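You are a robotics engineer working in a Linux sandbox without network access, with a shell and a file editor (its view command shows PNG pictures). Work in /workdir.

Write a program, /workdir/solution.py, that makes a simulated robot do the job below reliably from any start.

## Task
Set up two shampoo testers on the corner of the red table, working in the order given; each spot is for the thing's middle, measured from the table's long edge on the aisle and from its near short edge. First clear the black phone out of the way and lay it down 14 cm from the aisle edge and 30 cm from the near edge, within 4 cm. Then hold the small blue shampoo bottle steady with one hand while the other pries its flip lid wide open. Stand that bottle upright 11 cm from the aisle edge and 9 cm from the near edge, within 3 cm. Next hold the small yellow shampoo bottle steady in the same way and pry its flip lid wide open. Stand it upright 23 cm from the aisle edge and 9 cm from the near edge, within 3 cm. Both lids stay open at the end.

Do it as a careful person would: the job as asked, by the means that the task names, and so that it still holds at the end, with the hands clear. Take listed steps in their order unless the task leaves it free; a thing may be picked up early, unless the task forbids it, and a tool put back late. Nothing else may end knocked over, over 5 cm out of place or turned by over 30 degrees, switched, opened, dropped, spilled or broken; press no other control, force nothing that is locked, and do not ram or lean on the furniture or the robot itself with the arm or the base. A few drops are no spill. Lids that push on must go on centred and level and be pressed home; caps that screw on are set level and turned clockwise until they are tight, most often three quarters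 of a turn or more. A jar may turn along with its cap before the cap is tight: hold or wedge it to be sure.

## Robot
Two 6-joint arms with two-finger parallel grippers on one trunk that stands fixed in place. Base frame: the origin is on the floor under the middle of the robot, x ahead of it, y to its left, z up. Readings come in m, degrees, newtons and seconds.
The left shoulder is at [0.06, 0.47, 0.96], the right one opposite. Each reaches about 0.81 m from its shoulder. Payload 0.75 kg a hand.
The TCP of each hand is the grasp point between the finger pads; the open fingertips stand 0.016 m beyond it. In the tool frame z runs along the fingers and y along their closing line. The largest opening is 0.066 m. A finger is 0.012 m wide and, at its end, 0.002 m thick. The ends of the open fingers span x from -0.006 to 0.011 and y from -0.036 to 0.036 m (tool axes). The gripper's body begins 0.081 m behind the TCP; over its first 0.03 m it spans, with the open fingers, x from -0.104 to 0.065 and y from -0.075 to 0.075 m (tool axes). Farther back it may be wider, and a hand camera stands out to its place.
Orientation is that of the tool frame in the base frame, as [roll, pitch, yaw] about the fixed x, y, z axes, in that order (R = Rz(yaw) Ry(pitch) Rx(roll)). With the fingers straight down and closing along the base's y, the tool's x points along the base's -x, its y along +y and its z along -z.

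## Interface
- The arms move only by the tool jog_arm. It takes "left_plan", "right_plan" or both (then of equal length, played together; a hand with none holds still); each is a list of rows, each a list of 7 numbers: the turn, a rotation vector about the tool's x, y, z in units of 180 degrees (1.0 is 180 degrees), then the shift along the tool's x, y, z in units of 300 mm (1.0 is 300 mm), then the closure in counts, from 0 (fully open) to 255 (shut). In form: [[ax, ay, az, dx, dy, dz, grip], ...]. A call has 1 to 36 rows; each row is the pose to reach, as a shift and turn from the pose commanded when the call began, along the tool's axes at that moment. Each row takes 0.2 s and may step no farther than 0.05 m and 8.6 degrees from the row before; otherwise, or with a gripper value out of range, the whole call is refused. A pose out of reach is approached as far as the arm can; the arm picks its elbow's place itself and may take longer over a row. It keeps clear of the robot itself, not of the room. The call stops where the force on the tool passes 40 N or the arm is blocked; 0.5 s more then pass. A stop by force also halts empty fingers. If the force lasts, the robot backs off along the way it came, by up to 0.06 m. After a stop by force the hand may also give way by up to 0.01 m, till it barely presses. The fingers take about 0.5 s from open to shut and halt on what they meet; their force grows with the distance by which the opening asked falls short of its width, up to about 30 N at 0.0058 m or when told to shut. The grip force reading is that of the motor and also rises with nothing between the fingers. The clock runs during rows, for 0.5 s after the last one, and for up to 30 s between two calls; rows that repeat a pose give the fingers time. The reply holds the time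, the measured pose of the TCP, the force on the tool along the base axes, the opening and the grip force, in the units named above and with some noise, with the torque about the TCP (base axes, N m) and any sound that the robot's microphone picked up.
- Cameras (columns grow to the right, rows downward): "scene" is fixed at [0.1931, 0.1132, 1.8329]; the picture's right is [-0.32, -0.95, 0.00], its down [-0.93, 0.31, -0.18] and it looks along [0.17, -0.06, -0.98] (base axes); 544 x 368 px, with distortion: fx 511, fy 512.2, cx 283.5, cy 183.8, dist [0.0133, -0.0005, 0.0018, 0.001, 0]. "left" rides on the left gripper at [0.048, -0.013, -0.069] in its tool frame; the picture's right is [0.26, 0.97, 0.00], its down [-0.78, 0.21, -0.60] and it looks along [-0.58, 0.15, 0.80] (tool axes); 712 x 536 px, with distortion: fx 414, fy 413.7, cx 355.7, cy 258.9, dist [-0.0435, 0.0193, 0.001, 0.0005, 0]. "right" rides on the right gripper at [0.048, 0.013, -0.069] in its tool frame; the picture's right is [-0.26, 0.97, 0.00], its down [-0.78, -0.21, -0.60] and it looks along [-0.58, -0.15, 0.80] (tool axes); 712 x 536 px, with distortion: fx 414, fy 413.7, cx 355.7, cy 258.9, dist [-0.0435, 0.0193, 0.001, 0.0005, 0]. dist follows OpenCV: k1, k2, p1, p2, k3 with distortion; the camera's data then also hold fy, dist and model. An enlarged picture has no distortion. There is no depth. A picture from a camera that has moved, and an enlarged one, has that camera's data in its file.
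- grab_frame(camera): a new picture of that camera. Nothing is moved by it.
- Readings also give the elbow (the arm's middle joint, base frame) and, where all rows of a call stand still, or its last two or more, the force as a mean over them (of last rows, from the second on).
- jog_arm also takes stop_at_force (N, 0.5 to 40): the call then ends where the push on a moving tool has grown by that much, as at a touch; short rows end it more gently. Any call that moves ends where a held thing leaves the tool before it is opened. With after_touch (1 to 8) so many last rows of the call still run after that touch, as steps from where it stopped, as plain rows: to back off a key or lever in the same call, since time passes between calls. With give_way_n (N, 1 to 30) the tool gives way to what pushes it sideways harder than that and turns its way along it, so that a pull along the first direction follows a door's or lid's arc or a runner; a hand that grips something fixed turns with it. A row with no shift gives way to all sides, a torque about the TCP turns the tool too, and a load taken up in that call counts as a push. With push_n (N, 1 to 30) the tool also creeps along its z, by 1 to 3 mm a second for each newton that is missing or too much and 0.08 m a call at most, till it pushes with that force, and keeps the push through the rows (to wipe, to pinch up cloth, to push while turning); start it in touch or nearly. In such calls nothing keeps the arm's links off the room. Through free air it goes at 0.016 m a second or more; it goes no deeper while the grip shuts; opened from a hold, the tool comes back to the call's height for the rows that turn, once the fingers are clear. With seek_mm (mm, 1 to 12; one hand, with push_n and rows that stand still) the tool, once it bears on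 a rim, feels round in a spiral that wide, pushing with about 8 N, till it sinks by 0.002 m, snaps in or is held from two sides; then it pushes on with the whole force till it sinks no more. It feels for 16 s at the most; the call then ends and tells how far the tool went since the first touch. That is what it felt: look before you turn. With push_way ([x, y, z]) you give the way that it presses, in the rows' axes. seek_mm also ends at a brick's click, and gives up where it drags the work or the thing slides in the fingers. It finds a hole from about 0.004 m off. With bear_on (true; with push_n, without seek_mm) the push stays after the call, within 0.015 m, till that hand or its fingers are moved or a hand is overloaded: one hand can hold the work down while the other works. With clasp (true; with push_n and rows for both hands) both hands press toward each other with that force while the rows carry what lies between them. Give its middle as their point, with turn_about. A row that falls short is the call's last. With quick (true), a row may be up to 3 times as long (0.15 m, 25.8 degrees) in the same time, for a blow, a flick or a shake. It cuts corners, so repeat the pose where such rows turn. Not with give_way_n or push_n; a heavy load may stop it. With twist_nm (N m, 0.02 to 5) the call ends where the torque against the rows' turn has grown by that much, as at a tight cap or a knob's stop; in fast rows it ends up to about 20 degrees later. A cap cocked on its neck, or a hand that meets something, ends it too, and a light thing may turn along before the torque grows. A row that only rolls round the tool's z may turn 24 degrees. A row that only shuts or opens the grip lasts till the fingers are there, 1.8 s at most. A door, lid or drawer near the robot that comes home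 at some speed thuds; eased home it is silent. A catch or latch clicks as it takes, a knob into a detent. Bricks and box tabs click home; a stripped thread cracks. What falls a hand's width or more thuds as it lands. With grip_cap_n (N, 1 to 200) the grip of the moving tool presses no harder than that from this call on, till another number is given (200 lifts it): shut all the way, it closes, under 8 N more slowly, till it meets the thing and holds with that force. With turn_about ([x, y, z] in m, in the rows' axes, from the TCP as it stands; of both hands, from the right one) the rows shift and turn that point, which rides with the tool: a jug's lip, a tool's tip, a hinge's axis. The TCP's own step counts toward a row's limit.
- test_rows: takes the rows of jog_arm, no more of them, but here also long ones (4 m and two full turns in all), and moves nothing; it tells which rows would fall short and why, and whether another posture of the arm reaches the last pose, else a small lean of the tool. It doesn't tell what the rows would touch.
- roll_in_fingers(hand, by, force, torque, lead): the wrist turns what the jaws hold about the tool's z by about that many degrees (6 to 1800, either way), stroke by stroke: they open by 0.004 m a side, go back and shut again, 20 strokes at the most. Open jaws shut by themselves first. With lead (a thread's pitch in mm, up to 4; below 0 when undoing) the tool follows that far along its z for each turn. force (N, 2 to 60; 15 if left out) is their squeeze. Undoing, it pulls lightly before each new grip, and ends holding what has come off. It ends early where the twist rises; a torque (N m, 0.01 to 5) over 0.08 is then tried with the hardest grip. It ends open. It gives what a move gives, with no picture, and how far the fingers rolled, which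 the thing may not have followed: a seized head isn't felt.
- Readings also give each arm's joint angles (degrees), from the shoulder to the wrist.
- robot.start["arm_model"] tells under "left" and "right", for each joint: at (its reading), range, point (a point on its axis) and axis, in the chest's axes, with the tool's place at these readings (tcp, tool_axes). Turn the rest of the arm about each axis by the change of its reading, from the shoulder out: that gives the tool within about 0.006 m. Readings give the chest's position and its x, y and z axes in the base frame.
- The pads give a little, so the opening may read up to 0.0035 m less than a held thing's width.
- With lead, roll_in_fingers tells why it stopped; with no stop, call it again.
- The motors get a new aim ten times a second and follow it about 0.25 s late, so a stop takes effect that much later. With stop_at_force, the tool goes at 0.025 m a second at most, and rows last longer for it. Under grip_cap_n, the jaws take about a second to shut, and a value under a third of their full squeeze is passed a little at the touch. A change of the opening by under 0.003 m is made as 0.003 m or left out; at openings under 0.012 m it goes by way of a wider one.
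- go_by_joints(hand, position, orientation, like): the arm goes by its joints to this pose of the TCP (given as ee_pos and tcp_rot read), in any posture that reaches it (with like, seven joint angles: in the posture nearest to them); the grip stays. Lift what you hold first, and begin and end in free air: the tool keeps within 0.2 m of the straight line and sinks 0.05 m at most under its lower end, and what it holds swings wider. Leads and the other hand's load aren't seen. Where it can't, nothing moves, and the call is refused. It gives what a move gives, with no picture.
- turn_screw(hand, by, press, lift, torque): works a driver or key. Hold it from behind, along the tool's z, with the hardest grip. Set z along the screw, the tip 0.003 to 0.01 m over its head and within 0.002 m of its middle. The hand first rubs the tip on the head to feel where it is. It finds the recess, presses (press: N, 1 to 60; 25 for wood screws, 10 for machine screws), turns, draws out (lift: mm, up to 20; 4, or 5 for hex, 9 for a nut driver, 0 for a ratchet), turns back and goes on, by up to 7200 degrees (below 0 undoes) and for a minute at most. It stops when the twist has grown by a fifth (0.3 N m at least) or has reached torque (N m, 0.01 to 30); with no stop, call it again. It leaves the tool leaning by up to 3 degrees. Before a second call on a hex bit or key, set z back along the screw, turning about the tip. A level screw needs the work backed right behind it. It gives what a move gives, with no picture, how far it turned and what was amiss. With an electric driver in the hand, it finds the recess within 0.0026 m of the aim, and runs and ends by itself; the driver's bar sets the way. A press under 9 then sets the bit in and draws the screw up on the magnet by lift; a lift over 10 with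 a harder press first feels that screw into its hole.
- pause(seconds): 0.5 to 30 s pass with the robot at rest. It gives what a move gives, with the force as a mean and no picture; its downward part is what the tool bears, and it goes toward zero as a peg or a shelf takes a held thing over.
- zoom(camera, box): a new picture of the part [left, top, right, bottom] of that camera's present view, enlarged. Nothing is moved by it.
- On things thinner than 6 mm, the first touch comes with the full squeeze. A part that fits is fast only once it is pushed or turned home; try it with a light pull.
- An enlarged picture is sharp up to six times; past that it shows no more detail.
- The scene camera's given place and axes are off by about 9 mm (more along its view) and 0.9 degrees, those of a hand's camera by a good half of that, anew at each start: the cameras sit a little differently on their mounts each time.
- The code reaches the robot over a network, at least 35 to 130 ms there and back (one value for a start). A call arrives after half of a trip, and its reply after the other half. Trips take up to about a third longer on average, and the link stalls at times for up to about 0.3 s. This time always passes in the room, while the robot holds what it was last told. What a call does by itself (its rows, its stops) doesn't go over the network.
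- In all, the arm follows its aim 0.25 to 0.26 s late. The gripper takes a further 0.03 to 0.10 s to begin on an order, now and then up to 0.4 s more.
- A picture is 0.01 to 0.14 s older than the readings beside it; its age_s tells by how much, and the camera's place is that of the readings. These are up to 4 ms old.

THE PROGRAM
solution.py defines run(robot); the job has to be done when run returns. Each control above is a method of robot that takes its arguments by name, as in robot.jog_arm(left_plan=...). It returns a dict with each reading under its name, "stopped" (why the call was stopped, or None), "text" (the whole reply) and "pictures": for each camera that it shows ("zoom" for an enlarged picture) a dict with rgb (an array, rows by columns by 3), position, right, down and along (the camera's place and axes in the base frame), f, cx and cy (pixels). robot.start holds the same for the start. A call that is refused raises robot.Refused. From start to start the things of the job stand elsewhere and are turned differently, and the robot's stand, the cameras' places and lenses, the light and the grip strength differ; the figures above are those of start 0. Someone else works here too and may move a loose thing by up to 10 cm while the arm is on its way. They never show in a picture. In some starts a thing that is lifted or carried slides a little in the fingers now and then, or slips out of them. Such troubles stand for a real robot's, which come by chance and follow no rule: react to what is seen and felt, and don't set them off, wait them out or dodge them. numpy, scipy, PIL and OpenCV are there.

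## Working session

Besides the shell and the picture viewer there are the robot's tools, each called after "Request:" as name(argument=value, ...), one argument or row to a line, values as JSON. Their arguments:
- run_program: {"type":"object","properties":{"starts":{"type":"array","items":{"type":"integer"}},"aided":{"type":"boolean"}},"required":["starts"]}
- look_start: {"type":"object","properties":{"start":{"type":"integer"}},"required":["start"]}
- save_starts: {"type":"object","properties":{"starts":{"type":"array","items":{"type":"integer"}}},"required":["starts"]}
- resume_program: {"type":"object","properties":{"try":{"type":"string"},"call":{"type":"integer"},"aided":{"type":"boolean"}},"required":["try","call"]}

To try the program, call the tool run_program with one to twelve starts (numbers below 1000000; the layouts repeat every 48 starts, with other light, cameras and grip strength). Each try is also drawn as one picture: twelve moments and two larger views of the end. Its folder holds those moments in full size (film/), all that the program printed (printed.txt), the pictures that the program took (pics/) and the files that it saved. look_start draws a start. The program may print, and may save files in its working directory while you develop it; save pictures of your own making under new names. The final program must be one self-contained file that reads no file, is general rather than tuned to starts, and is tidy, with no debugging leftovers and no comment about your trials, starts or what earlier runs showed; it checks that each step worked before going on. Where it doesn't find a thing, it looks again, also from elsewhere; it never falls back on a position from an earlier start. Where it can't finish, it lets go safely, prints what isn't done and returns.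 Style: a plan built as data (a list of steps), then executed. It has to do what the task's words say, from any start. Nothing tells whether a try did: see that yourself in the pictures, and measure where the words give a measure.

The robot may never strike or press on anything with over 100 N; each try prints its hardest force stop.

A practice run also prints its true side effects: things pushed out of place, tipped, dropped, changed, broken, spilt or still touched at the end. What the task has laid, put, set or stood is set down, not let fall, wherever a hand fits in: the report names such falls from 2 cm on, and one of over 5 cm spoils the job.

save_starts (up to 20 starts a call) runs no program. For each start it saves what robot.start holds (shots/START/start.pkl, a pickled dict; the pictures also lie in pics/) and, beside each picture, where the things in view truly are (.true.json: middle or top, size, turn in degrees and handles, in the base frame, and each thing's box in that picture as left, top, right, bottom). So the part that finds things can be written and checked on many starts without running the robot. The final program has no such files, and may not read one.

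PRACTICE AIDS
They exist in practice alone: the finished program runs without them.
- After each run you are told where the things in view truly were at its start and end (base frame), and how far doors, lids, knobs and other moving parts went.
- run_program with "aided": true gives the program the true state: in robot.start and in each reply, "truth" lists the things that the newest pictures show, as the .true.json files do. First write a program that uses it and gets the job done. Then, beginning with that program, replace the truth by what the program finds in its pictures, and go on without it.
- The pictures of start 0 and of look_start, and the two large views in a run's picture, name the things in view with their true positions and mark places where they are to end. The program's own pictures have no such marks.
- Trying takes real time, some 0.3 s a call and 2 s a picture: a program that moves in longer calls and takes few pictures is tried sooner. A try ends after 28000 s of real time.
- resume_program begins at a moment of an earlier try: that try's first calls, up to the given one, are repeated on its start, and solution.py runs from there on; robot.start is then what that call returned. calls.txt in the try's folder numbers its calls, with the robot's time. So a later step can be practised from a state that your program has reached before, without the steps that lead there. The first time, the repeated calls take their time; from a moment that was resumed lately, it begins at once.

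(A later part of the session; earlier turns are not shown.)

```bash
cd /workdir; cat src/e_plan.py
```

```text
# ---------------------------------------------------------------- planning

LEAST_GAP = 0.005       # nothing that moves comes closer to anything than this
EASY_GAP = 0.025        # a gap this wide costs nothing
ROUTE_COST = 0.4        # the least that a route adds to the cost of a move
TRAVEL_HEIGHT = 0.24    # over the table, for the lowest point of a hand
OFF_GOAL = 0.055        # a bottle is opened, or put by, at least this far from its spot
GRIP_DEPTH = 0.048      # of the pads under a bottle's lid
ASIDE = {"blue": (0.08, 0.20), "yellow": (0.22, 0.30)}      # spots where a bottle is least in the way

# `hold` is the tool's pose in the thing's frame, `back` the way from there to where it waits.
Grip = namedtuple("Grip", "arm hold opening back cost")
Move = namedtuple("Move", "grip flipped entry route cost")
Pry = namedtuple("Pry", "roll flipped entry cost")


def box_surface(box, spacing=0.016):
    points = grid(*(np.linspace(low, high, int((high - low) / spacing) + 2) for low, high in box))
    return points[(points[:, :, None] == np.array(box)).any((1, 2))]


HAND_SURFACE = np.concatenate([box_surface(box) for box in HAND_BOXES])


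def hand_points(opening):
    along = np.linspace(0, 1, 9)[:, None, None]
    fingers = [(corners[:4] + along * (corners[4:] - corners[:4])).reshape(-1, 3) for corners in finger_corners(opening)]
    return np.concatenate([HAND_SURFACE, *fingers, *(finger[-4:] - 0.02 * UP for finger in fingers)])


def thing_boxes(name, lid_angle):
    """A thing as (pose, box, corner radius) in its own frame."""
    if name == "phone":
        return [(np.eye(4), (*np.outer(PHONE[:2] / 2, (-1, 1)), (0, PHONE[2])), PHONE_CORNER)]
    neck = neck_height(name)
    return [(np.eye(4), ((-0.035, 0.035), (-0.02, 0.02), (0, neck - 0.018)), 0.015),
            (np.eye(4), ((-0.025, 0.025), (-0.018, 0.018), (0, neck)), 0.014),
            (lid_pose(name, lid_angle), ((-0.022, 0.022), (-0.019, 0.015), (0, LID_THICKNESS)), 0.01)]


class Obstacles:
    """Boxes with rounded upright edges, given as (pose, box, corner radius)."""

    def __init__(self, boxes):
        self.boxes = [(inverse(pose @ shift(*np.mean(box, 1))), np.ptp(box, axis=1) / 2, radius)
                      for pose, box, radius in boxes]

    def gaps(self, points, poses):
        """For each pose, the least distance from the points carried by it to any box."""
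        poses, least = np.array(poses), np.inf
        for to_box, half, radius in self.boxes:
            inner = to_box @ poses
            x, y, z = (abs(inner[:, :3, :3] @ points.T + inner[:, :3, 3:]) - half[:, None]).transpose(1, 0, 2)
            level = np.hypot(np.maximum(x + radius, 0), np.maximum(y + radius, 0)) - radius
            least = np.minimum(least, np.hypot(np.maximum(level, 0), np.maximum(z, 0)).min(1))
        return least


def crowding(gap, least=LEAST_GAP):
    """The cost of passing something at this distance."""
    return np.inf if gap < least else 3 * (max(0, EASY_GAP - gap) / EASY_GAP) ** 2


def remoteness(place, ideal):
    """The cost of standing at one place instead of another."""
    return 10 * np.linalg.norm(np.subtract(place, ideal)[:2]) + abs(wrap(place[2] - ideal[2])) / 200


def bottle_grip(arm, name, azimuth, pitch, roll, opening):
    """Round the body when coming along the bottle's wide axis, else round the collar."""
    collar = azimuth % 180 != 0
    height = BOTTLES[name].collar / 1000 if collar else neck_height(name) - GRIP_DEPTH
    hold = shift(z=height) @ pointing(azimuth, pitch, roll)
    cost = 0.3 * (opening < FULL_OPENING) + 0.2 * (roll != 0) + 0.8 * collar
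    return Grip(arm, hold, opening, -0.09 * hold[:3, 2], cost)


def pry_poses(name, roll):
    """Poses of the shut prying hand in the bottle's frame: where it looks, then three strokes.

    The fingertips come under the tab, lift it on its arc about the hinge, back off,
    and push the lid's underside on over the hinge.
    """
    def tip(y, z, pitch):
        return shift(0, y, neck_height(name) + z) @ pointing(90, pitch, roll) @ shift(*-FINGERTIP)

    def arc(angle, radius, pitch):
        return tip(HINGE - radius * np.cos(np.radians(angle)), radius * np.sin(np.radians(angle)), pitch)

    look = tip(-0.060, 0.0, 5) @ shift(x=0.035)
    ready = tip(-0.024, -0.004, 5)
    lift = [tip(-0.012, -0.004, 5)] + [arc(angle, 0.026, 5 + angle / 6) for angle in range(5, 70, 10)]
    push = [tip(-0.016, 0.024, 16), tip(-0.016, 0.014, 25), tip(0.020, 0.014, 25), tip(0.039, 0.012, 25)]
    leave = [tip(0.030, 0.024, 25), tip(-0.020, 0.035, 20), look]
    return look, ready, lift, push, leave


class Planner:
    """Searches for moves of the named thing that the arms can make, in the world as it is now known.

    `care` scales the margins that a hand keeps to obstacles and to the limits of its joints.
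    """

    def __init__(self, world, name=None, ignored=(), care=1):
        self.world, self.name, self.care = world, name, care
        self.arms = world.arms
        table = world.pose("table")
        self.boxes = [(table, box, 0) for box in FURNISHING] + [(np.eye(4), ROBOT_BOARD, 0)]
        for other in THINGS:
            if other in world.known and other not in (name, *ignored):
                self.boxes += self.boxes_at(other, world.pose(other))
        self.obstacles = Obstacles(self.boxes)
        self.route_store = {}

    def boxes_at(self, name, pose):
        return [(pose @ inner, box, radius) for inner, box, radius in thing_boxes(name, self.world[name][LID])]

    def hand_cost(self, arm, path, opening, flipped, obstacles=None):
        """The cost of the closest that the hand or the forearm comes to anything on the path."""
        obstacles, joints = obstacles or self.obstacles, arm.joint_path(path, flipped, self.care)
        if joints is None:
            return np.inf
        forearm = np.concatenate([np.linspace(*arm.elbow_and_wrist(angles), 12) for angles in joints])
        gap = min(obstacles.gaps(hand_points(opening), path).min(),
                  obstacles.gaps(forearm, [np.eye(4)])[0] - FOREARM_RADIUS)
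        return crowding(gap, LEAST_GAP * self.care)

    def overhead(self, arm, pose, opening):
        """Poses at travel height over a pose, each drawn farther toward the shoulder, as (draw, pose)."""
        lowest = apply(pose, hand_points(opening))[:, 2].min()
        rise = max(0, self.world.pose("table")[2, 3] + TRAVEL_HEIGHT - lowest)
        home = (arm.shoulder - pose[:3, 3]) * [1, 1, 0]
        return [(draw, shift(*rise * UP + draw * home / np.linalg.norm(home)) @ pose) for draw in (0.0, 0.05, 0.10)]

    def way_in(self, arm, poses, opening, flipped, obstacles=None):
        """The cheapest way down from travel height and on through the poses, as (cost, poses)."""
        best = np.inf, None
        if not arm.manages(poses, flipped, self.care):
            return best
        for draw, top in self.overhead(arm, poses[0], opening):
            cost = draw + self.hand_cost(arm, [top] + line([top, *poses], 0.02), opening, flipped, obstacles)
            if cost < best[0]:
                best = cost, [top, *poses]
            if cost == draw:
                break
        return best

    def way_up(self, arm):
        """The pose at travel height that the hand, from where it is, reaches with most room."""
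        pose, opening = arm.pose(), arm.read("grip_width")

        def cost(draw, top):
            gaps = self.obstacles.gaps(hand_points(opening), line([pose, top], 0.02))
            return draw + np.mean([crowding(gap, 0) for gap in gaps]) + 10 * (not arm.manages([top], arm.flipped()))

        return min(self.overhead(arm, pose, opening), key=lambda option: cost(*option))[1]

    def entry(self, grip, place, flipped):
        frame = self.world.frame(place)
        poses = [frame @ shift(*grip.back) @ grip.hold, frame @ grip.hold]
        return self.way_in(grip.arm, poses, grip.opening, flipped)

    def along(self, route, stride=0.02, swivel=15):
        """The thing's poses along a list of places."""
        poses = [self.world.frame(route[0])]
        for a, b in itertools.pairwise(np.array(route)):
            count = int(max(1, np.ceil(np.linalg.norm(b[:2] - a[:2]) / stride), np.ceil(abs(b[2] - a[2]) / swivel)))
            poses += [self.world.frame(a + (b - a) * t) for t in np.arange(1, count + 1) / count]
        return poses

    def surface(self):
        """Points on the thing, in its own frame."""
        shapes = [points for _, points in PARTS[self.name]]
        if self.name not in BOTTLES:
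            return np.r_[shapes[0], box_surface(((-0.037, 0.037), (-0.065, 0.065), (0.004, 0.005)))]
        lid = apply(lid_pose(self.name, self.world[self.name][LID]), shapes[-2][::2])
        return np.concatenate([shape[:24:2] for shape in shapes[:-2]] + [lid])

    def routes(self, start, target):
        """The few best ways for the thing alone, straight or by one corner, as (cost, places)."""
        key = (*start, *target)
        if key not in self.route_store:
            points = self.surface()
            first, last = self.obstacles.gaps(points, [self.world.frame(start), self.world.frame(target)])
            least, found = min(LEAST_GAP, first - 0.001), []
            swivel = wrap(target[2] - start[2])
            corners = [self.world.point(spot) for spot in grid(np.arange(0.08, 0.32, 0.05), np.arange(0.08, 0.32, 0.05))]
            for yaw in (swivel, swivel - 360 * np.sign(swivel))[:1 + (abs(swivel) > 90)] if last >= LEAST_GAP else ():
                end = (*target[:2], start[2] + yaw)
                options = [[start, end]] + [[start, (*corner, start[2] + share * yaw), end]
                                            for corner in corners for share in (0, 1)]
                lengths = [np.linalg.norm(np.diff(np.array(route)[:, :2], axis=0), axis=1).sum() for route in options]
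                kept = []
                for n in np.argsort(lengths, kind="stable"):
                    gaps = self.obstacles.gaps(points, self.along(options[n]))
                    if gaps.min() >= least:
                        tight = np.mean([crowding(gap, least) for gap in np.sort(gaps)[:4]])
                        kept.append((3 * lengths[n] + abs(yaw) / 360 + 0.1 * len(options[n]) + tight, options[n]))
                    if len(kept) == 12:
                        break
                found += sorted(kept, key=lambda route: route[0])[:4]
            self.route_store[key] = sorted(found, key=lambda route: route[0])
        return self.route_store[key]

    def best_move(self, grips, targets, flipped=None):
        """The cheapest way to take the thing to one of the (cost, place) targets, or None.

        With `flipped` given, the hand already holds the thing in that posture of the wrist.
        """
        start, targets = tuple(self.world.place(self.name)), sorted(targets)
        best = Move(None, None, None, None, np.inf)
        postures = (False, True) if flipped is None else (flipped,)
        for grip, posture in itertools.product(sorted(grips, key=lambda grip: grip.cost), postures):
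            if not targets or grip.cost + targets[0][0] + ROUTE_COST >= best.cost:
                break
            cost_in, entry = self.entry(grip, start, posture) if flipped is None else (0, None)
            for worth, target in targets:
                cost = grip.cost + cost_in + worth
                if cost + ROUTE_COST >= best.cost:
                    break
                routes = [route for route in self.routes(start, target) if cost + route[0] < best.cost]
                cost += self.entry(grip, target, posture)[0] if routes else 0
                for length, route in routes:
                    if cost + length < best.cost:
                        path = [pose @ grip.hold for pose in self.along(route)]
                        total = cost + length + self.hand_cost(grip.arm, path, min(grip.opening, 0.05), posture)
                        if total < best.cost:
                            best = Move(grip, posture, entry, route, total)
        return best if best.grip else None

    def presses(self):
        """Ways to rest the fingertips on the phone's face; the pads only touch if they come steeply."""
        yaw, tips = self.world[self.name][YAW], shift(-0.0088, 0, -FINGERTIP[2])
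        points = grid((0, -0.014, 0.014), (0, -0.025, 0.025, -0.048, 0.048), (PHONE[2],))
        return [Grip(arm, shift(*point) @ pointing(azimuth * arm.senses[0] - yaw, pitch) @ tips, 0.024, 0.04 * UP,
                     (78 - pitch) / 60 + 15 * np.hypot(*point[:2]) + 0.3 * (arm.side == "left"))
                for arm in self.arms.values() for point in points
                for azimuth, pitch in grid(range(-40, 81, 20), (52, 58, 66, 78))]

    def grasps(self):
        """Ways to take a bottle; an open lid leaves room only along the wide axis, from the side."""
        if self.world[self.name][LID]:
            ways = grid((0, 180), (15, 25), (0,), (FULL_OPENING, 0.054))
        else:
            ways = np.r_[grid((0, 180), (15, 25, 40, 55, 70, 82, 90), (0,), (FULL_OPENING, 0.054)),
                         grid((0, 180), (70, 82, 90), (180,), (FULL_OPENING, 0.054)),
                         grid((90, 270), (15, 25, 40), (0,), (FULL_OPENING,))]
        return [bottle_grip(arm, self.name, *way) for arm in self.arms.values() for way in ways]

    def holds(self):
        """The left hand's grips from the side that leave the tab facing the right hand."""
        return [bottle_grip(self.arms["left"], self.name, 0, pitch, 0, opening)
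                for pitch in (15, 20) for opening in (FULL_OPENING, 0.054)]

    def best_pry(self, pose, holder):
        """The cheapest way for the right hand to pry at a bottle that the left holds so, or None."""
        obstacles = Obstacles(self.boxes + [(holder, box, 0) for box in HAND_BOXES])
        options = []
        for roll, flipped in itertools.product((-90, 90), (False, True)):
            look, ready, lift, push, leave = pry_poses(self.name, roll)
            strokes = [pose @ stroke for stroke in (look, ready, lift[-1], *push[1:], *leave)]
            cost, entry = self.way_in(self.arms["right"], strokes, 0.02, flipped, obstacles)
            options.append(Pry(roll, flipped, entry and entry[:2], cost))
        best = min(options, key=lambda pry: pry.cost)
        return best if best.entry else None

    def goal_places(self, spot, yaws):
        """Targets at the spot and, at a cost, a little beside it."""
        offsets = [(0, np.zeros(2))] + [(0.8, 0.013 * heading(angle)[:2]) for angle in range(0, 360, 60)]
        return [(cost, (*self.world.point(spot) + offset, yaw)) for cost, offset in offsets for yaw in yaws]

    def work_places(self, goal):
        """Places off the goal where both hands have room to open the bottle, as (cost, place)."""
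        hold, places = self.holds()[0], []
        for *spot, yaw in grid(np.arange(0.06, 0.23, 0.04), np.arange(0.15, 0.34, 0.035), (-75, -60, -45, -30)):
            place = (*self.world.point(spot), yaw)
            frame = self.world.frame(place)
            distance = np.linalg.norm(np.subtract(spot, goal))
            cost = min(self.entry(hold, place, flipped)[0] for flipped in (False, True)) if distance > OFF_GOAL else np.inf
            pry = self.best_pry(frame, frame @ hold.hold) if cost < np.inf else None
            if pry:
                places.append((cost + 1.5 * pry.cost + 2 * distance, place))
        return sorted(places)[:16]

    def spare_move(self, cost_of):
        """The cheapest move of the bottle to a new place off its goal, each place priced by a function."""
        goal, here = next(step.spot for step in PLAN if step.thing == self.name), self.world.place(self.name)
        places = [(*self.world.point(spot), yaw) for *spot, yaw
                  in grid(np.arange(0.06, 0.32, 0.05), np.arange(0.08, 0.34, 0.05), range(-180, 180, 45))
                  if np.linalg.norm(np.subtract(spot, goal)) > OFF_GOAL]
        priced = sorted((cost_of(place), place) for place in places if np.linalg.norm(place[:2] - here[:2]) > 0.03)
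        return self.best_move(self.grasps(), priced[:80])

    def move_toward(self, ideal):
        if np.linalg.norm(self.world.place(self.name)[:2] - ideal[:2]) < 0.06:
            return None
        return self.spare_move(lambda place: remoteness(place, ideal))

    def move_aside(self, swept):
        ideal = (*self.world.point(ASIDE[self.name]), -75)
        return self.spare_move(lambda place: crowding(self.gap(place, swept) - LEAST_GAP) + remoteness(place, ideal) / 2)

    def swept(self, move):
        """Points that the hand and the thing pass in a move."""
        frames, hand = self.along(move.route), hand_points(move.grip.opening)[::3]
        tools = line(move.entry, 0.03) + [frame @ move.grip.hold for frame in frames]
        return np.concatenate([apply(tool, hand) for tool in tools] + [apply(frame, self.surface()) for frame in frames])

    def gap(self, place, points):
        """How far the points stay from the thing if it stands at the place."""
        return Obstacles(self.boxes_at(self.name, self.world.frame(place))).gaps(points, [np.eye(4)])[0]

    def slide_to(self, spot):
        """The phone's move to the spot, or a good part of the way; it keeps its turn as it slides."""
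        here, goal = self.world.place(self.name), self.world.point(spot)
        nearer = [(2.5 + 10 * distance, (*goal + distance * heading(angle)[:2], here[YAW]))
                  for distance, angle in grid((0.04, 0.08, 0.12), range(120, 201, 40))
                  if distance < np.linalg.norm(here[:2] - goal) - 0.03]
        return self.best_move(self.presses(), self.goal_places(spot, [here[YAW]]) + nearer)

    def carry_to(self, spot):
        return self.best_move(self.grasps(), self.goal_places(spot, range(-180, 180, 20)))

    def fetch_for(self, spot):
        return self.best_move(self.grasps(), self.work_places(spot))
```

```bash
cd /workdir; cat src/f_job.py
```

```text
# ---------------------------------------------------------------- the job

WIDE_OPEN = 130         # of the lid's 150 degrees
LIFT = 0.014            # the soft arm raises a bottle by about two thirds of this
PRESS = 0.010           # aimed below the phone's face, for about 7 N
PARKING = {"left": shift(0.28, 0.56, 1.06) @ pointing(0, 88), "right": shift(0.30, -0.44, 1.06) @ pointing(0, 88)}
# Azimuth, pitch and roll from which the right hand's camera looks at the table; mirrored for the left.
OUTLOOKS = ((50, 80, 0), (90, 55, 0), (25, 55, -70), (70, 70, 60), (30, 65, 0), (60, 45, 0))


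class Job:
    def __init__(self, robot):
        link = Link(robot)
        self.arms = {side: Arm(link, side) for side in ("left", "right")}
        self.world = World(link, self.arms)
        self.ways_out = {}          # for each lowered hand: its first way back, in the tool's axes
        self.held = None            # the bottle in a hand, as (name, grip)
        self.fetched = set()        # bottles that were brought nearer with another grip
        self.pried = set()          # bottles whose lids have been touched
        self.calibrated = False

    # -- getting about

    def travel(self, arm, pose, flipped=False):
        """From one pose at travel height to another, over the top if the direct way is tight."""
        start, end = arm.joints(), arm.joints_for(pose, flipped)
        if abs(end - start).max() < 3:
            return
        between = [arm.true_pose(start + (end - start) * t) for t in np.linspace(0, 1, 16)]
        if Planner(self.world).obstacles.gaps(hand_points(FULL_OPENING), between).min() < EASY_GAP:
            raised = arm.joints_for(PARKING[arm.side], False)[1:3]
            arm.swing(np.r_[start[0], raised, start[3:]])
            arm.swing(np.r_[end[0], raised, end[3:]])
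        arm.swing(end)

    def descend(self, arm, entry, flipped, way_out):
        self.travel(arm, entry[0], flipped)
        self.check_table()
        self.ways_out[arm.side] = np.zeros(3)
        arm.settle(entry[1], stride=0.035)
        return entry[1][:3, :3].T @ way_out

    def withdraw(self, arm):
        """Backs a lowered, empty hand away and raises it to travel height."""
        if arm.side not in self.ways_out:
            return
        back = self.ways_out[arm.side]
        if back.any():
            arm.move(arm.pose() @ shift(*back), stride=0.018)
            self.ways_out[arm.side] = np.zeros(3)
        del self.ways_out[arm.side]
        arm.move(Planner(self.world).way_up(arm), stride=0.035)

    def park(self, arm):
        self.withdraw(arm)
        self.travel(arm, PARKING[arm.side])
        arm.fingers(FULL_OPENING)

    def clear_hands(self):
        """Sets down what is held, lets go and parks both hands."""
        for arm in sorted(self.arms.values(), key=lambda arm: bool(self.held) and arm is self.held[1].arm):
            if self.held and arm is self.held[1].arm:
                self.let_go()
            self.park(arm)

    # -- looking

    def outlooks(self, arm):
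        """Takes the hand to one pose after another from which its camera sees the table."""
        target = apply(self.world.pose("table"), [0.16, 0.18, 0.04]) if self.world.known else np.array([0.42, 0, 0.79])
        sense, sight = arm.senses[0], arm.mount[:3, :3] @ [0, -0.18, 1]
        for azimuth, pitch, roll in OUTLOOKS:
            attitude = pointing(sense * azimuth, pitch, sense * roll)
            poses = [shift(*target - apply(attitude, arm.mount[:3, 3] + distance * sight)) @ attitude
                     for distance in np.arange(0.3, 0.5, 0.02)]
            usable = [(pose, flipped) for pose in poses for flipped in (False, True) if arm.manages([pose], flipped)
                      and apply(pose, hand_points(FULL_OPENING))[:, 2].min() > TABLE_HEIGHT + TRAVEL_HEIGHT]
            if usable:
                self.travel(arm, *usable[0])
                yield self.world.picture(arm.side)

    def views_from_afar(self):
        world = self.world
        yield world.overview() if world.known else world.picture("scene")
        for arm in self.arms.values():
            for view in self.outlooks(arm):
                if world.known:
                    world.learn(view, guesses=10)
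                yield view
            self.park(arm)

    def is_there(self, name):
        """Whether a close look, with the hands out of the way, shows the thing where it is thought to be."""
        world = self.world
        self.clear_hands()
        view = world.overview() if name == "table" else world.close_up(name)
        if name in self.pried:
            world.read_lid(view, name)
        return (world.learn(view)[name] or 0) >= SEEN

    def find(self, name):
        """Searches with the scene camera, then from the hands, until a sighting is borne out."""
        world = self.world
        world.forget(name)
        for view in self.views_from_afar():
            for sighting in world.sightings(view, name):
                world.adopt(name, sighting)
                if self.is_there(name) or sighting.share >= SURE:
                    return
                world.forget(name)
        raise Trouble(f"cannot find the {CALLED[name]}")

    def survey(self):
        """With the hands parked, brings every thing's place up to date."""
        world = self.world
        self.clear_hands()
        if "table" not in world.known:
            self.find("table")
        view = world.overview()
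        found = world.learn(view)
        for name in THINGS:
            if name not in found or world.has_moved(view, name, found[name]) or not self.is_there(name):
                self.find(name)
        if not self.calibrated:
            for arm in self.arms.values():
                self.calibrate(arm)
            world.learn(world.overview())
            self.calibrated = True
        for name in THINGS:
            world.expect(name, RESTING)

    def calibrate(self, arm):
        """Looks at the table from several sides, which shows the errors of the arm and of its camera."""
        views, good = [], 0
        for view in self.outlooks(arm):
            views.append(view)
            found = self.world.learn(view, guesses=10)
            good += sum((share or 0) >= SEEN for share in found.values()) >= 3
            if len(views) >= 3 and good >= 2 and self.world.learn_mount(views):
                return self.park(arm)
        raise Trouble(f"the {arm.side} hand's camera does not make out the table and the fingers")

    def check_table(self):
        """Raises Trouble if the scene camera shows that something has been moved."""
        view = self.world.overview()
        found = self.world.learn(view)
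        for name in THINGS:
            if self.world.has_moved(view, name, found[name]):
                raise Trouble(f"the {CALLED[name]} has been moved")
        return found

    def confirm(self, name, arm):
        """Looks closely at a thing that the hand is about to touch; raises Trouble unless it is there."""
        world, before = self.world, self.world.place(name)
        from_above = max(self.check_table()[name] or 0, world.learn(world.close_up(name))[name] or 0)
        view = world.picture(arm.side)
        from_hand = world.learn(view)[name] or 0
        moved = from_above < SURE and world.has_moved(view, name, max(from_above, from_hand))
        if moved or max(from_above, from_hand) < SEEN or shifted(world.place(name), before):
            raise Trouble(f"the {CALLED[name]} is not as it was")

    # -- handling

    def reach_for(self, name, move):
        """Brings the hand to its grip on the thing, looking again on the way."""
        grip, arm, world = move.grip, move.grip.arm, self.world
        way_out = self.descend(arm, move.entry, move.flipped, world.frame(move.route[0])[:3, :3] @ grip.back)
        self.confirm(name, arm)
        frame = world.frame(world.place(name))
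        arm.fingers(grip.opening)
        self.ways_out[arm.side] = way_out
        arm.move(frame @ shift(*0.6 * grip.back) @ grip.hold, frame @ shift(*0.15 * grip.back) @ grip.hold, stride=0.015, free=True)
        arm.settle(frame @ shift(*(0.15 if name == "phone" else 0) * grip.back) @ grip.hold, stride=0.008)
        self.check_table()

    def lead(self, name, grip, route, height):
        """Takes the thing along the route, the hand aimed higher by `height`."""
        world = self.world
        here = world.place(name)
        start = (*here[:2], route[0][2] + wrap(here[2] - route[0][2]))
        path = [shift(z=height) @ pose @ grip.hold for pose in Planner(world, name).along([start, *route[1:]], 0.011, 5)]
        world.expect(name, HANDLED)
        grip.arm.move(path[0], stride=0.006)
        try:
            grip.arm.follow(path)
        finally:
            world.expect(name, HANDLED, place_of(grip.arm.pose() @ inverse(grip.hold)))

    def has_hold(self):
        return 0.027 < self.held[1].arm.read("grip_width") < 0.054

    def check_hold(self):
        if not self.has_hold():
            raise Trouble(f"the {CALLED[self.held[0]]} is not between the fingers")

    def carry(self, name, move):
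        """Takes the bottle, unless it is held, and stands it at the route's end; keeps hold."""
        grip, arm, world = move.grip, move.grip.arm, self.world
        if not self.held:
            self.reach_for(name, move)
            self.held = name, grip
            arm.fingers(0)
        self.check_hold()
        self.lead(name, grip, move.route, LIFT)
        self.check_hold()
        arm.move(shift(z=-0.002) @ world.frame(move.route[-1]) @ grip.hold, stride=0.004)
        world.expect(name, HELD, wrap(move.route[-1]))

    def let_go(self):
        """Lowers the held bottle onto the table, opens the fingers and withdraws."""
        (name, grip), world = self.held, self.world
        arm = grip.arm
        above = (arm.pose() @ inverse(grip.hold))[2, 3] - world.pose("table")[2, 3]
        if above > 0.002 and self.has_hold():
            arm.move(shift(z=-above - 0.002) @ arm.pose(), stride=0.004)
        arm.fingers(min(arm.read("grip_width") + 0.01, grip.opening))
        arm.fingers(grip.opening)
        self.held = None
        world.expect(name, HANDLED, world.place(name))
        self.withdraw(arm)

    def relocate(self, name, move):
        self.carry(name, move)
        self.survey()

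    def make_room(self, name, spot, plan):
        """Puts a shut bottle out of the way of the move that plan(planner, spot) finds without it."""
        world = self.world
        others = [other for other in BOTTLES if other != name and world[other][LID] < WIDE_OPEN]
        planner = Planner(world, name, ignored=others)
        wanted = plan(planner, spot)
        if wanted:
            swept = planner.swept(wanted)
            for other in sorted(others, key=lambda other: Planner(world, other).gap(world.place(other), swept)):
                aside = Planner(world, other).move_aside(swept)
                if aside:
                    return self.relocate(other, aside)
        raise Trouble(f"there is no clear way for the {CALLED[name]}")

    # -- the steps; each gets somewhat nearer to its end, and is called until that is reached

    def slide(self, name, spot):
        """The phone is wider than the fingers open, so they press on its face and slide it."""
        move = Planner(self.world, name).slide_to(spot)
        if not move:
            return self.make_room(name, spot, Planner.slide_to)
        self.reach_for(name, move)
        self.lead(name, move.grip, move.route, -PRESS)
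        self.survey()

    def open(self, name, spot):
        """Brings the bottle into the left hand where there is room, and pries with the right."""
        planner = Planner(self.world, name)
        places = planner.work_places(spot)
        direct = planner.best_move(planner.holds(), places)
        content = direct and (direct.cost < 2 or name in self.fetched)
        fetch = None if content else planner.best_move(planner.grasps(), places)
        if direct and (not fetch or direct.cost < fetch.cost + 1):
            self.carry(name, direct)
            return self.pry(name)
        self.fetched.add(name)
        if places and not fetch:
            fetch = planner.move_toward(places[0][1])
        return self.relocate(name, fetch) if fetch else self.make_room(name, spot, Planner.fetch_for)

    def pry(self, name):
        world, arm, holder = self.world, self.arms["right"], self.held[1].arm
        pry = Planner(world, name, care=0.5).best_pry(world.pose(name), holder.pose())
        if not pry:
            raise Trouble(f"the right hand has no room at the {CALLED[name]}")
        look, ready, lift, push, leave = pry_poses(name, pry.roll)
        planned = world.place(name)
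        way_out = self.descend(arm, pry.entry, pry.flipped, 0.03 * (UP - world.pose(name)[:3, 1]))
        for deeper in (0, 0.0015, 0.003):
            self.confirm(name, arm)
            if shifted(world.place(name), planned):
                raise Trouble(f"the {CALLED[name]} has shifted in the fingers")
            bottle = world.pose(name)
            arm.fingers(0)
            self.ways_out[arm.side] = way_out
            self.pried.add(name)
            if world[name][LID] < 50:
                arm.settle(bottle @ ready, stride=0.012)
                arm.move(*(bottle @ shift(y=deeper) @ pose for pose in lift), stride=0.0025)
            arm.move(*(bottle @ shift(y=deeper, z=-deeper) @ pose for pose in push), stride=0.004)
            arm.move(*(bottle @ pose for pose in leave), stride=0.015)
            self.ways_out[arm.side] = np.zeros(3)
            arm.fingers(FULL_OPENING)
            self.check_hold()
            world.expect(name, HELD)
            world.read_lid(world.close_up(name), name)
            if world[name][LID] >= WIDE_OPEN:
                return self.park(arm)
        raise Trouble(f"the lid of the {CALLED[name]} does not come open")

    def stand(self, name, spot):
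        planner = Planner(self.world, name)
        if self.held:
            grip = self.held[1]
            move = planner.best_move([grip], planner.goal_places(spot, range(-100, -10, 10)), flipped=grip.arm.flipped())
            return self.relocate(name, move) if move else self.survey()
        move = planner.carry_to(spot)
        return self.relocate(name, move) if move else self.make_room(name, spot, Planner.carry_to)

    def done(self, step):
        world = self.world
        if step.thing not in world.known:
            return False
        if step.action == "open":
            return world[step.thing][LID] >= WIDE_OPEN
        in_hand = self.held and self.held[0] == step.thing
        return not in_hand and np.linalg.norm(world.place(step.thing)[:2] - world.point(step.spot)) < 0.75 * step.tolerance


def run(robot):
    job, tries = Job(robot), Counter()
    undone, in_doubt = PLAN, True
    while undone and tries[undone[0]] < MOST_TRIES:
        step = undone[0]
        tries[step] += 1
        try:
            if in_doubt:
                job.survey()
            else:
                getattr(job, step.action)(step.thing, step.spot)
            undone, in_doubt = [later for later in PLAN if not job.done(later)], False
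        except Trouble as trouble:
            print(f"While trying to {step.words}: {trouble}.")
            in_doubt = True
    try:
        job.clear_hands()
    except Trouble as trouble:
        print(f"While clearing the hands: {trouble}.")
    print("Not done: " + "; ".join(step.words for step in undone) + "." if undone else "All steps are done.")
```

```bash
cd /workdir; cat src/c_view.py src/d_world.py
```

```text
# ---------------------------------------------------------------- pictures

def camera_pose(picture):
    pose = shift(*picture["position"])
    pose[:3, :3] = np.array([picture["right"], picture["down"], picture["along"]]).T
    return pose


def tint(rgb):
    """Colour as two hue axes and a weak brightness axis, so that shade matters little."""
    red, green, blue = np.moveaxis(np.log(np.asarray(rgb, np.float32) + 8), -1, 0)
    return np.stack([red - green, blue - green, 0.35 * (red + green + blue) / 3], -1)


SHAPE_ERROR = 0.0005
TINTS = tint(list(COLOURS.values()))
Part = namedtuple("Part", "owner kind points")      # an owner of None only hides what is behind it
Outline = namedtuple("Outline", "owners kinds ends share pixels normals scales")


class View:
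    """A picture of one camera. Points are given in the camera's own axes."""

    def __init__(self, camera, picture):
        self.camera = camera
        self.stated_pose = camera_pose(picture)
        self.rgb = cv2.GaussianBlur(picture["rgb"].astype(np.float32), (0, 0), 0.8)
        self.size = np.array(self.rgb.shape[1::-1])
        self.focus = np.array([picture["f"], picture.get("fy", picture["f"])])
        self.centre = np.array([picture["cx"], picture["cy"]])
        self.distortion = picture.get("dist", np.zeros(5))

    def project(self, points):
        k1, k2, p1, p2, _ = self.distortion
        flat = points[..., :2] / np.maximum(points[..., 2:], 1e-3)
        square = np.minimum((flat * flat).sum(-1, keepdims=True), 1.6)
        swell = 1 + k1 * square + k2 * square ** 2 + 2 * (flat @ [p2, p1])[..., None]
        return (flat * swell + square * [p2, p1]) * self.focus + self.centre

    def pick(self, image, pixels):
        index = np.clip(np.round(pixels), 0, self.size - 1).astype(int)
        return image[index[..., 1], index[..., 0]]

    def colour_shares(self):
        """For each named colour, a picture of how likely each pixel is to have it."""
        weights = np.exp(-((tint(self.rgb)[..., None, :] - TINTS) ** 2).sum(-1) / 0.18)
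        return dict(zip(KINDS, np.moveaxis(weights / (weights.sum(-1, keepdims=True) + 0.01), -1, 0)))

    def paint(self, parts):
        """The parts from far to near with their hulls, and which of them each pixel shows."""
        order = sorted((n for n, part in enumerate(parts) if part.points[:, 2].min() > 0.005),
                       key=lambda n: -np.inf if len(parts[n].points) == 2 else -np.linalg.norm(parts[n].points.mean(0)))
        shown, hulls = np.full(self.size[::-1], -1, np.int16), []
        for layer, n in enumerate(order):
            pixels = np.clip(self.project(parts[n].points), -2e4, 2e4)
            if len(pixels) == 2:
                hulls.append(np.array([0, 1]))
                continue
            hull = cv2.convexHull(pixels.astype(np.float32), returnPoints=False)[:, 0]
            cv2.fillConvexPoly(shown, np.round(pixels[hull] * 8).astype(np.int32), layer, shift=3)
            hulls.append(np.r_[hull, hull[0]])
        return order, hulls, shown

    def outline(self, parts, spacing=5):
        """Points along the visible borders of the parts, each between two of their corners."""
        order, hulls, shown = self.paint(parts)
        firsts = np.cumsum([0] + [len(part.points) for part in parts])
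        corners = np.concatenate([part.points for part in parts])
        rows = [np.zeros((0, 4))]
        for layer, (n, hull) in enumerate(zip(order, hulls)):
            if parts[n].owner:
                hull = hull + firsts[n]
                run = np.r_[0, np.cumsum(np.linalg.norm(np.diff(self.project(corners[hull]), axis=0), axis=1))]
                marks = np.arange(spacing / 2, min(run[-1], 6000), spacing)
                side = np.searchsorted(run, marks) - 1
                share = (marks - run[side]) / (run[side + 1] - run[side])
                rows.append(np.c_[hull[side], hull[side + 1], np.full(len(side), layer), share])
        rows = np.concatenate(rows)
        ends, layers, share = rows[:, :2].astype(int), rows[:, 2].astype(int), rows[:, 3:]
        start, end = corners[ends[:, 0]], corners[ends[:, 1]]
        share = share * start[:, 2:] / (share * start[:, 2:] + (1 - share) * end[:, 2:])
        points = start + share * (end - start)
        pixels, scales = self.project(points), self.focus[0] / points[:, 2]
        along = self.project(start + (share + 0.01) * (end - start)) - pixels
        normals = along[:, ::-1] * [1, -1] / (np.linalg.norm(along, axis=1, keepdims=True) + 1e-9)

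        kinds = np.array([KINDS.index(parts[n].kind) for n in order] + [-1])
        owners = np.array([parts[n].owner or "" for n in order] + [""])
        inside, outside = (self.pick(shown, pixels + k * normals) for k in (-1.5, 2))
        border = (kinds[inside] == kinds[layers]) & (kinds[outside] != kinds[layers]) & (outside < layers)
        keep = np.where(owners[layers] == "table", (inside < 0) & (outside < 0), border)
        robot = cv2.dilate((kinds[shown] == KINDS.index("grey")).astype(np.uint8), np.ones((13, 13), np.uint8))
        keep &= (owners[layers] == "fingers") | (self.pick(robot, pixels) == 0)
        keep &= ((pixels > 4) & (pixels < self.size - 5)).all(1)
        return Outline(*(column[keep] for column in (owners[layers], kinds[layers], ends, share, pixels, normals, scales)))

    def edges(self, outline, span):
        """Across each outline point: where edges lie, and how well each suits the part's colour."""
        steps = np.arange(-span - 4, span + 5)
        across = outline.pixels[:, None] + steps[:, None] * outline.normals[:, None]
        along = (outline.normals[:, ::-1] * [1, -1])[:, None]
        rgb = np.mean([cv2.remap(self.rgb, (across + k * along).astype(np.float32), None, cv2.INTER_LINEAR,
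                                 borderMode=cv2.BORDER_REPLICATE) for k in (-1.5, 0, 1.5)], 0)
        slope = np.linalg.norm(rgb[:, 2:] - rgb[:, :-2], axis=2)
        before, here, after = slope[:, 2:-4], slope[:, 3:-3], slope[:, 4:-2]
        peak = (here >= before) & (here > after)
        offsets = steps[4:-4] + peak * 0.5 * (before - after) / np.minimum(before + after - 2 * here, -1e-6)
        unlike = np.linalg.norm(tint(rgb) - TINTS[outline.kinds][:, None], axis=2)
        inside, outside = unlike[:, 1:-7], unlike[:, 7:-1]
        contrast = np.clip(here / (0.12 * rgb[:, 4:-4].mean(2) + 3) - 0.25, 0, 1)
        return offsets, peak * contrast * np.clip(4 * (outside - inside) + 0.1, 0, 1) / (1 + (inside / 0.7) ** 4)


Fit = namedtuple("Fit", "values information outline found")


def fit_outlines(view, model, prior, information, start, spans):
    """Adjusts the values until the outlines of model(values) lie on edges of the picture.

    `prior` and `information` tell what is known beforehand; `spans` are the shrinking search widths.
    """
    values, nudges = np.array(start), np.diag(0.02 / np.sqrt(np.diag(information)))
    for span in spans:
        outline = view.outline(model(values))
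        if len(outline.pixels) < 10:
            return Fit(prior, information, outline, np.zeros(len(outline.pixels)))
        offsets, strength = view.edges(outline, span)
        corners = np.array([np.concatenate([part.points for part in model(values + nudge)]) for nudge in nudges])
        points = corners[:, outline.ends[:, 0]] * (1 - outline.share) + corners[:, outline.ends[:, 1]] * outline.share
        slopes = ((view.project(points) - outline.pixels) * outline.normals).sum(2).T / np.diag(nudges)
        change = np.zeros(len(values))
        for width in np.geomspace(span / 2, max(span / 6, 1), 8):
            blur = np.hypot(width, SHAPE_ERROR * outline.scales)
            pull = strength * np.exp(-0.5 * ((offsets - (slopes @ change)[:, None]) / blur[:, None]) ** 2)
            total = pull.sum(1)
            found = total / (total + 0.15)
            weighted = slopes.T * found / (3 * blur) ** 2
            gained = weighted @ slopes
            targets = (pull * offsets).sum(1) / (total + 1e-9)
            change = np.linalg.solve(information + gained, weighted @ targets - information @ (values - prior))
        values += change
    return Fit(values, information + gained, outline, found)


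def support(fit, *owners):
    """The share of the owners' outline that lies on edges; None if too little of it is in view."""
    own = np.isin(fit.outline.owners, owners)
    return fit.found[own].mean() if own.sum() >= 15 else None


# ---------------------------------------------------------------- what the robot knows

# How far each value may be off before it is seen. The table and the things have
# (x, y, yaw, height, lean about x, lean about y, lid angle); a zero is never estimated.
DOUBTS = {
    "table": (0.02, 0.02, 1.0, 0.004, 0, 0, 0),
    "scene camera": (0.006, 0.006, 0.010, 0.8, 0.8, 0.8),
    "left camera": (0.004, 0.004, 0.007, 0.4, 0.4, 0.4),
    "right camera": (0.004, 0.004, 0.007, 0.4, 0.4, 0.4),
    "left arm": (0.6, 0.6, 0.6, 2.0, 1.5, 2.0) + (0.003,) * 3,
    "right arm": (0.6, 0.6, 0.6, 2.0, 1.5, 2.0) + (0.003,) * 3,
    "shake": (0.0007,) * 3 + (0.12,) * 3,
    **{name: (0,) * 7 for name in THINGS},
}
RESTING = (0.002, 0.002, 2, 0, 0, 0, 0)
HANDLED = (0.008, 0.008, 8, 0, 0, 0, 0)
HELD = (0.003, 0.003, 3, 0.002, 1.5, 1.5, 0)
SIGHTED = {"table": DOUBTS["table"], **dict.fromkeys(THINGS, (0.02, 0.02, 20, 0, 0, 0, 0))}
TABLE_HEIGHT = 0.75
CORNER_RANGE = ((0.12, 0.5), (-0.4, 0.15))      # where the table's corner is searched for
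YAW, HEIGHT, LID = 2, 3, 6
LID_ANGLES = (0, 45, 70, 90, 105, 120, 135, 150)
# Shares of a thing's outline that must lie on edges for it to count as seen, and as beyond doubt.
SEEN, SURE = 0.42, 0.62
SPANS = (36, 22, 13, 8, 5)
Sighting = namedtuple("Sighting", "score share place")


def shifted(place, former, symmetry=360):
    """Whether two places differ by more than the eye's error."""
    swivel = (place[YAW] - former[YAW] + symmetry / 2) % symmetry - symmetry / 2
    return np.linalg.norm(np.subtract(place[:2], former[:2])) > 0.01 or abs(swivel) > 12


def search_pattern(name, lid_angle):
    """Colours expected at points of a thing, as (weight, colour, points), and the yaws to try."""
    if name == "table":
        run = np.linspace(0.03, 0.33, 14)
        strips = [np.r_[grid(run, across, (0,)), grid(across, run, (0,))] for across in ((0.028, 0.036), (0.014, 0.004))]
        return [(1, "red", strips[0]), (-1, "red", strips[1])], np.arange(-6, 7, 2)
    if name == "phone":
        inner, outer = (oval(*PHONE[:2] / 2 + gap, PHONE[2], 6, 32) for gap in (-0.006, 0.007))
        return [(-1, "red", np.r_[inner, inner[::2] * [0.4, 0.4, 1]]), (1, "red", outer)], np.arange(0, 180, 10)
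    bottle, lid = BOTTLES[name], lid_pose(name, lid_angle)
    face = LID_THICKNESS * (lid_angle < 90)
    top, around = (apply(lid, oval(*halves, face, 2, 12)) for halves in ((0.015, 0.009), (0.028, 0.022)))
    body = np.concatenate([oval(0.021, 0.011, z, 2, 6) for z in (0.03, 0.07, 0.11)])
    halo = np.concatenate([oval(0.043, 0.030, z, 2, 8) for z in (0.0, 0.05, 0.10)])
    return [(0.7, bottle.lid, top), (-0.5, bottle.body, top), (-0.5, bottle.lid, around),
            (1, bottle.body, body), (-0.5, "red", body), (-1, bottle.body, halo),
            (0.5, "red", halo[:8])], np.arange(0, 360 if lid_angle else 180, 30)


def is_free(spots):
    low, high = np.array(FURNISHING)[:, :2].transpose(2, 0, 1)
    return (spots > TRIM).all(1) & ~((spots[:, None] > low) & (spots[:, None] < high)).all(2).any(1)


class World:
    """One joint estimate of the table, the things and the robot's own errors."""

    def __init__(self, link, arms):
        self.link, self.arms = link, arms
        ends = np.cumsum([len(doubt) for doubt in DOUBTS.values()])
        self.index = {name: np.arange(end - len(doubt), end) for (name, doubt), end in zip(DOUBTS.items(), ends)}
        self.values = np.zeros(ends[-1])
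        self.covariance = np.diag(np.concatenate(list(DOUBTS.values())) ** 2)
        self.whole_scene = View("scene", link.readings["pictures"]["scene"])
        self.known = []
        self.front_votes = dict.fromkeys(BOTTLES, 0.0)
        self.random = np.random.default_rng(0)

    def __getitem__(self, name):
        return self.values[self.index[name]]

    def place(self, name):
        return self[name][:3]

    def frame(self, place):
        """The pose of something that stands at a place."""
        return shift(place[0], place[1], TABLE_HEIGHT + self["table"][HEIGHT]) @ turn(z=place[2])

    def pose(self, name, values=None):
        values = self.values if values is None else values
        x, y, yaw, height, lean_x, lean_y, _ = values[self.index[name]]
        below = 0 if name == "table" else values[self.index["table"][HEIGHT]]
        return shift(x, y, TABLE_HEIGHT + below + height) @ turn(lean_x, lean_y) @ turn(z=yaw)

    def point(self, spot):
        return apply(self.pose("table"), [*spot, 0])[:2]

    def expect(self, name, doubt, place=None):
        """Forgets how sure a thing's pose was; with a place, takes it to stand there."""
        index = self.index[name]
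        self.covariance[index] = self.covariance[:, index] = 0
        self.covariance[index, index] = np.square(doubt)
        if place is not None:
            self.values[index[:LID]] = *place, 0, 0, 0

    # -- pictures against the estimate

    def picture(self, camera):
        return View(camera, self.link.call("grab_frame", camera=camera)["pictures"][camera])

    def enlarged(self, points):
        """A new view of the scene camera that just takes in the points."""
        whole = self.whole_scene
        pixels = whole.project(apply(inverse(self.camera(whole, self.values)), points))
        half = np.clip((np.ptp(pixels, axis=0) / whole.size).max(), 1 / 6, 1) * whole.size / 2
        middle = np.clip((pixels.min(0) + pixels.max(0)) / 2, half, whole.size - half)
        box = np.round(np.r_[middle - half, middle + half]).astype(int).tolist()
        return View("scene", self.link.call("zoom", camera="scene", box=box)["pictures"]["zoom"])

    def overview(self):
        return self.enlarged(apply(self.pose("table"), np.r_[grid(*FREE_TOP, (0,)), grid((0.03, 0.38), (0.05, 0.36), (0.19,))]))

    def close_up(self, name):
        box = ((-0.06, 0.06), (-0.1, 0.1), (0,)) if name == "phone" else ((-0.045, 0.045), (-0.035, 0.05), (0, 0.2))
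        return self.enlarged(apply(self.pose(name), grid(*box)))

    def camera(self, view, values):
        """Where the view's camera truly is."""
        error = values[self.index[f"{view.camera} camera"]]
        pose = view.stated_pose
        if view.camera in self.arms:
            arm, shake = self.arms[view.camera], values[self.index["shake"]]
            joints = arm.solve(pose @ inverse(arm.mount), arm.flipped())
            tool = arm.true_pose(joints, values[self.index[f"{arm.side} arm"]])
            pose = tool @ shift(*shake[:3]) @ turn(*shake[3:]) @ arm.mount
        return pose @ shift(*error[:3]) @ turn(*error[3:])

    def robot_parts(self, view):
        """What of the robot may hide things from the view, in the base frame."""
        shapes = []
        for arm in self.arms.values():
            if arm.side != view.camera:
                hand = finger_corners(arm.read("grip_width")) + [grid(*box) for box in HAND_BOXES]
                shapes += [apply(arm.pose(), corners) for corners in hand]
                shapes += [(np.array([a, b])[:, None] + grid(*[(-half, half)] * 3)).reshape(-1, 3)
                           for a, b, half in arm.links(arm.joints())]
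        return shapes

    def parts(self, view, values, names, robot):
        """The named things and the robot as they would appear in the view; without names, the fingers count."""
        to_camera = inverse(self.camera(view, values))
        parts = [Part(None, "grey", apply(to_camera, shape)) for shape in robot]
        for name in names:
            shapes = TABLE_EDGES if name == "table" else PARTS[name]
            poses = [to_camera @ self.pose(name, values)] * len(shapes)
            if name in BOTTLES:
                poses[-2:] = [poses[0] @ lid_pose(name, values[self.index[name][LID]])] * 2
            parts += [Part(name, kind, apply(pose, points)) for (kind, points), pose in zip(shapes, poses)]
        if view.camera in self.arms:
            arm, error = self.arms[view.camera], values[self.index[f"{view.camera} camera"]]
            to_lens = inverse(arm.mount @ shift(*error[:3]) @ turn(*error[3:]))
            parts += [Part(None if names else "fingers", "grey", apply(to_lens, corners))
                      for corners in finger_corners(arm.read("grip_width"))]
        return parts

    def fit(self, view, names, blocks, start=None, spans=SPANS):
        """Fits the values of the blocks to the view; returns their index and the fit."""
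        free = np.concatenate([self.index[block] for block in blocks])
        free = free[np.diag(self.covariance)[free] > 0]
        robot = self.robot_parts(view)

        def model(some):
            values = self.values.copy()
            values[free] = some
            return self.parts(view, values, names, robot)

        start = self.values if start is None else start
        information = np.linalg.inv(self.covariance[np.ix_(free, free)])
        return free, fit_outlines(view, model, self.values[free], information, start[free], spans)

    def best_fit(self, view, names, blocks, guesses, enough):
        """Fits from the estimate, then from random guesses around it, until all outlines are found well enough."""
        owners, fits = names or ["fingers"], []
        for guess in range(guesses):
            start = self.random.multivariate_normal(self.values, self.covariance) if guess else None
            free, fit = self.fit(view, names, blocks, start)
            fits.append(fit)
            if min(support(fit, owner) or 1 for owner in owners) > enough:
                break
        return free, max(fits, key=lambda fit: sum(support(fit, owner) or 0 for owner in owners))

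    def absorb(self, free, fit):
        """Takes a fit of some values into the whole estimate."""
        before = self.covariance[np.ix_(free, free)]
        gain = self.covariance[:, free] @ np.linalg.inv(before)
        self.values += gain @ (fit.values - self.values[free])
        self.covariance += gain @ (np.linalg.inv(fit.information) - before) @ gain.T
        self.covariance = (self.covariance + self.covariance.T) / 2
        for arm in self.arms.values():
            arm.error = self[f"{arm.side} arm"]

    def learn(self, view, guesses=1):
        """Updates the estimate from a view. Returns how well each known thing's outline was found."""
        self.expect("shake", DOUBTS["shake"])
        self.values[self.index["shake"]] = 0
        robot = [f"{view.camera} camera"] + ([f"{view.camera} arm", "shake"] if view.camera in self.arms else [])
        free, fit = self.best_fit(view, self.known, robot + self.known, guesses, 0.55)
        found = {name: support(fit, name) for name in self.known}
        seen = [name for name in self.known if (found[name] or 0) >= SEEN]
        if not seen:
            return found
        if any(share is not None and share < SEEN for share in found.values()):
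            start = self.values.copy()
            start[free] = fit.values
            seen += [name for name in self.known if found[name] is None]
            free, fit = self.fit(view, seen, robot + seen, start, SPANS[2:])
        self.absorb(free, fit)
        for name in BOTTLES:
            if (found.get(name) or 0) >= SEEN and self[name][LID] == 0:
                self.vote_on_front(view, name)
        return found

    def learn_mount(self, views):
        """Finds how a hand's camera sits from the fingers, which alone are dark in all of its views.

        Returns whether they were made out beyond doubt.
        """
        view = copy.copy(views[-1])
        view.rgb = np.max([other.rgb for other in views], 0)
        free, fit = self.best_fit(view, [], [f"{view.camera} camera"], 10, 0.8)
        sure = (support(fit, "fingers") or 0) >= SURE
        if sure:
            self.absorb(free, fit)
        return sure

    def read_lid(self, view, name):
        """Takes for the lid the angle with which the bottle's outline explains most edges."""
        index, scores = self.index[name][LID], {self[name][LID]: 0}
        for self.values[index] in LID_ANGLES:
            _, fit = self.fit(view, self.known, [name], spans=SPANS[2:])
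            score = (fit.found[fit.outline.owners == name] - SEEN).sum()
            if score > 0:
                scores[self.values[index]] = score
        self.values[index] = max(scores, key=scores.get)

    def vote_on_front(self, view, name):
        """A shut bottle has the same outline turned half round; its label shows the side of the tab."""
        bottle, label = BOTTLES[name], label_points(name)
        to_camera = inverse(self.camera(view, self.values)) @ self.pose(name)
        points, sides = apply(to_camera, label), np.sign(label[:, 1])
        facing = -sides * (points @ to_camera[:3, 1]) / np.linalg.norm(points, axis=1)
        parts = self.parts(view, self.values, self.known, self.robot_parts(view))
        order, _, shown = view.paint(parts)
        pixels, shares = view.project(points), view.colour_shares()
        bare = np.isin(view.pick(shown, pixels), [layer for layer, n in enumerate(order) if parts[n].kind == bottle.body])
        visible = bare & (facing > 0.08) & ((pixels > 0) & (pixels < view.size)).all(1)
        likeness = view.pick(shares[bottle.label] - shares[bottle.body], pixels)
        vote = self.front_votes[name] - 2 * np.mean(visible * facing * sides * likeness)
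        self.front_votes[name] = min(abs(vote), 0.5)
        if vote < 0:
            self.values[self.index[name][YAW]] = wrap(self[name][YAW] + 180)

    def sightings(self, view, name):
        """Likely places in the view of the table's corner or of a thing, the best first."""
        pattern, yaws = search_pattern(name, self[name][LID])
        ranges = CORNER_RANGE if name == "table" else FREE_TOP + self["table"][:2, None]
        xs, ys = (np.arange(*ends, 0.005) for ends in ranges)
        shares, to_camera = view.colour_shares(), inverse(self.camera(view, self.values))
        origins = apply(to_camera, grid(xs, ys, (self.pose("table")[2, 3],)))[:, None]
        scores = np.array([sum(weight * view.pick(shares[kind], view.project(
            origins + points @ (to_camera @ turn(z=yaw))[:3, :3].T)).mean(1) for weight, kind, points in pattern)
            for yaw in yaws])
        if name != "table":
            scores *= is_free(grid(xs, ys) - self["table"][:2])
        scores = scores.reshape(len(yaws), len(xs), len(ys))
        best = scores.max(0)
        peaks = sorted(zip(*np.nonzero((best == maximum_filter(best, 7)) & (best > 0.3))), key=lambda peak: -best[peak])
        swivels = yaws[::2] if name in BOTTLES else (0,)
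        sightings = [max(self.sighting(view, name, (xs[i], ys[j], yaws[scores[:, i, j].argmax()] + swivel), best[i, j])
                         for swivel in swivels) for i, j in peaks[:3]]
        if self.place(name).any():
            sightings.append(self.sighting(view, name, self.place(name), best.max()))
        return sorted((sighting for sighting in sightings if sighting.share >= SEEN - 0.1), reverse=True)

    def sighting(self, view, name, place, likeness):
        """The thing fitted to the view from a rough place, leaving the estimate as it is."""
        trial = copy.copy(self)
        trial.values, trial.covariance = self.values.copy(), self.covariance.copy()
        trial.expect(name, SIGHTED[name], place)
        _, fit = trial.fit(view, sorted({name, *self.known}), [name], spans=SPANS[2:])
        share = support(fit, name) or 0
        return Sighting(share + likeness / 2, share, tuple(fit.values[:3]))

    def adopt(self, name, sighting):
        x, y, yaw = sighting.place
        if name in BOTTLES and self[name][LID] == 0:
            self.front_votes[name] = min(self.front_votes[name], 0.02)
            yaw = wrap(yaw + 180 * (abs(wrap(yaw - self[name][YAW])) > 90))
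        self.expect(name, SIGHTED[name], (x, y, yaw))
        self.known.append(name)

    def forget(self, name):
        self.known = [known for known in self.known if known != name]

    def has_moved(self, view, name, share):
        """Whether a thing with this share of its outline found is gone, or shows better elsewhere."""
        if share is None or share >= SURE:
            return False
        return share < SEEN / 2 or any(
            sighting.share > max(share, SEEN) + 0.1 and shifted(sighting.place, self.place(name), 180)
            for sighting in self.sightings(view, name))
```

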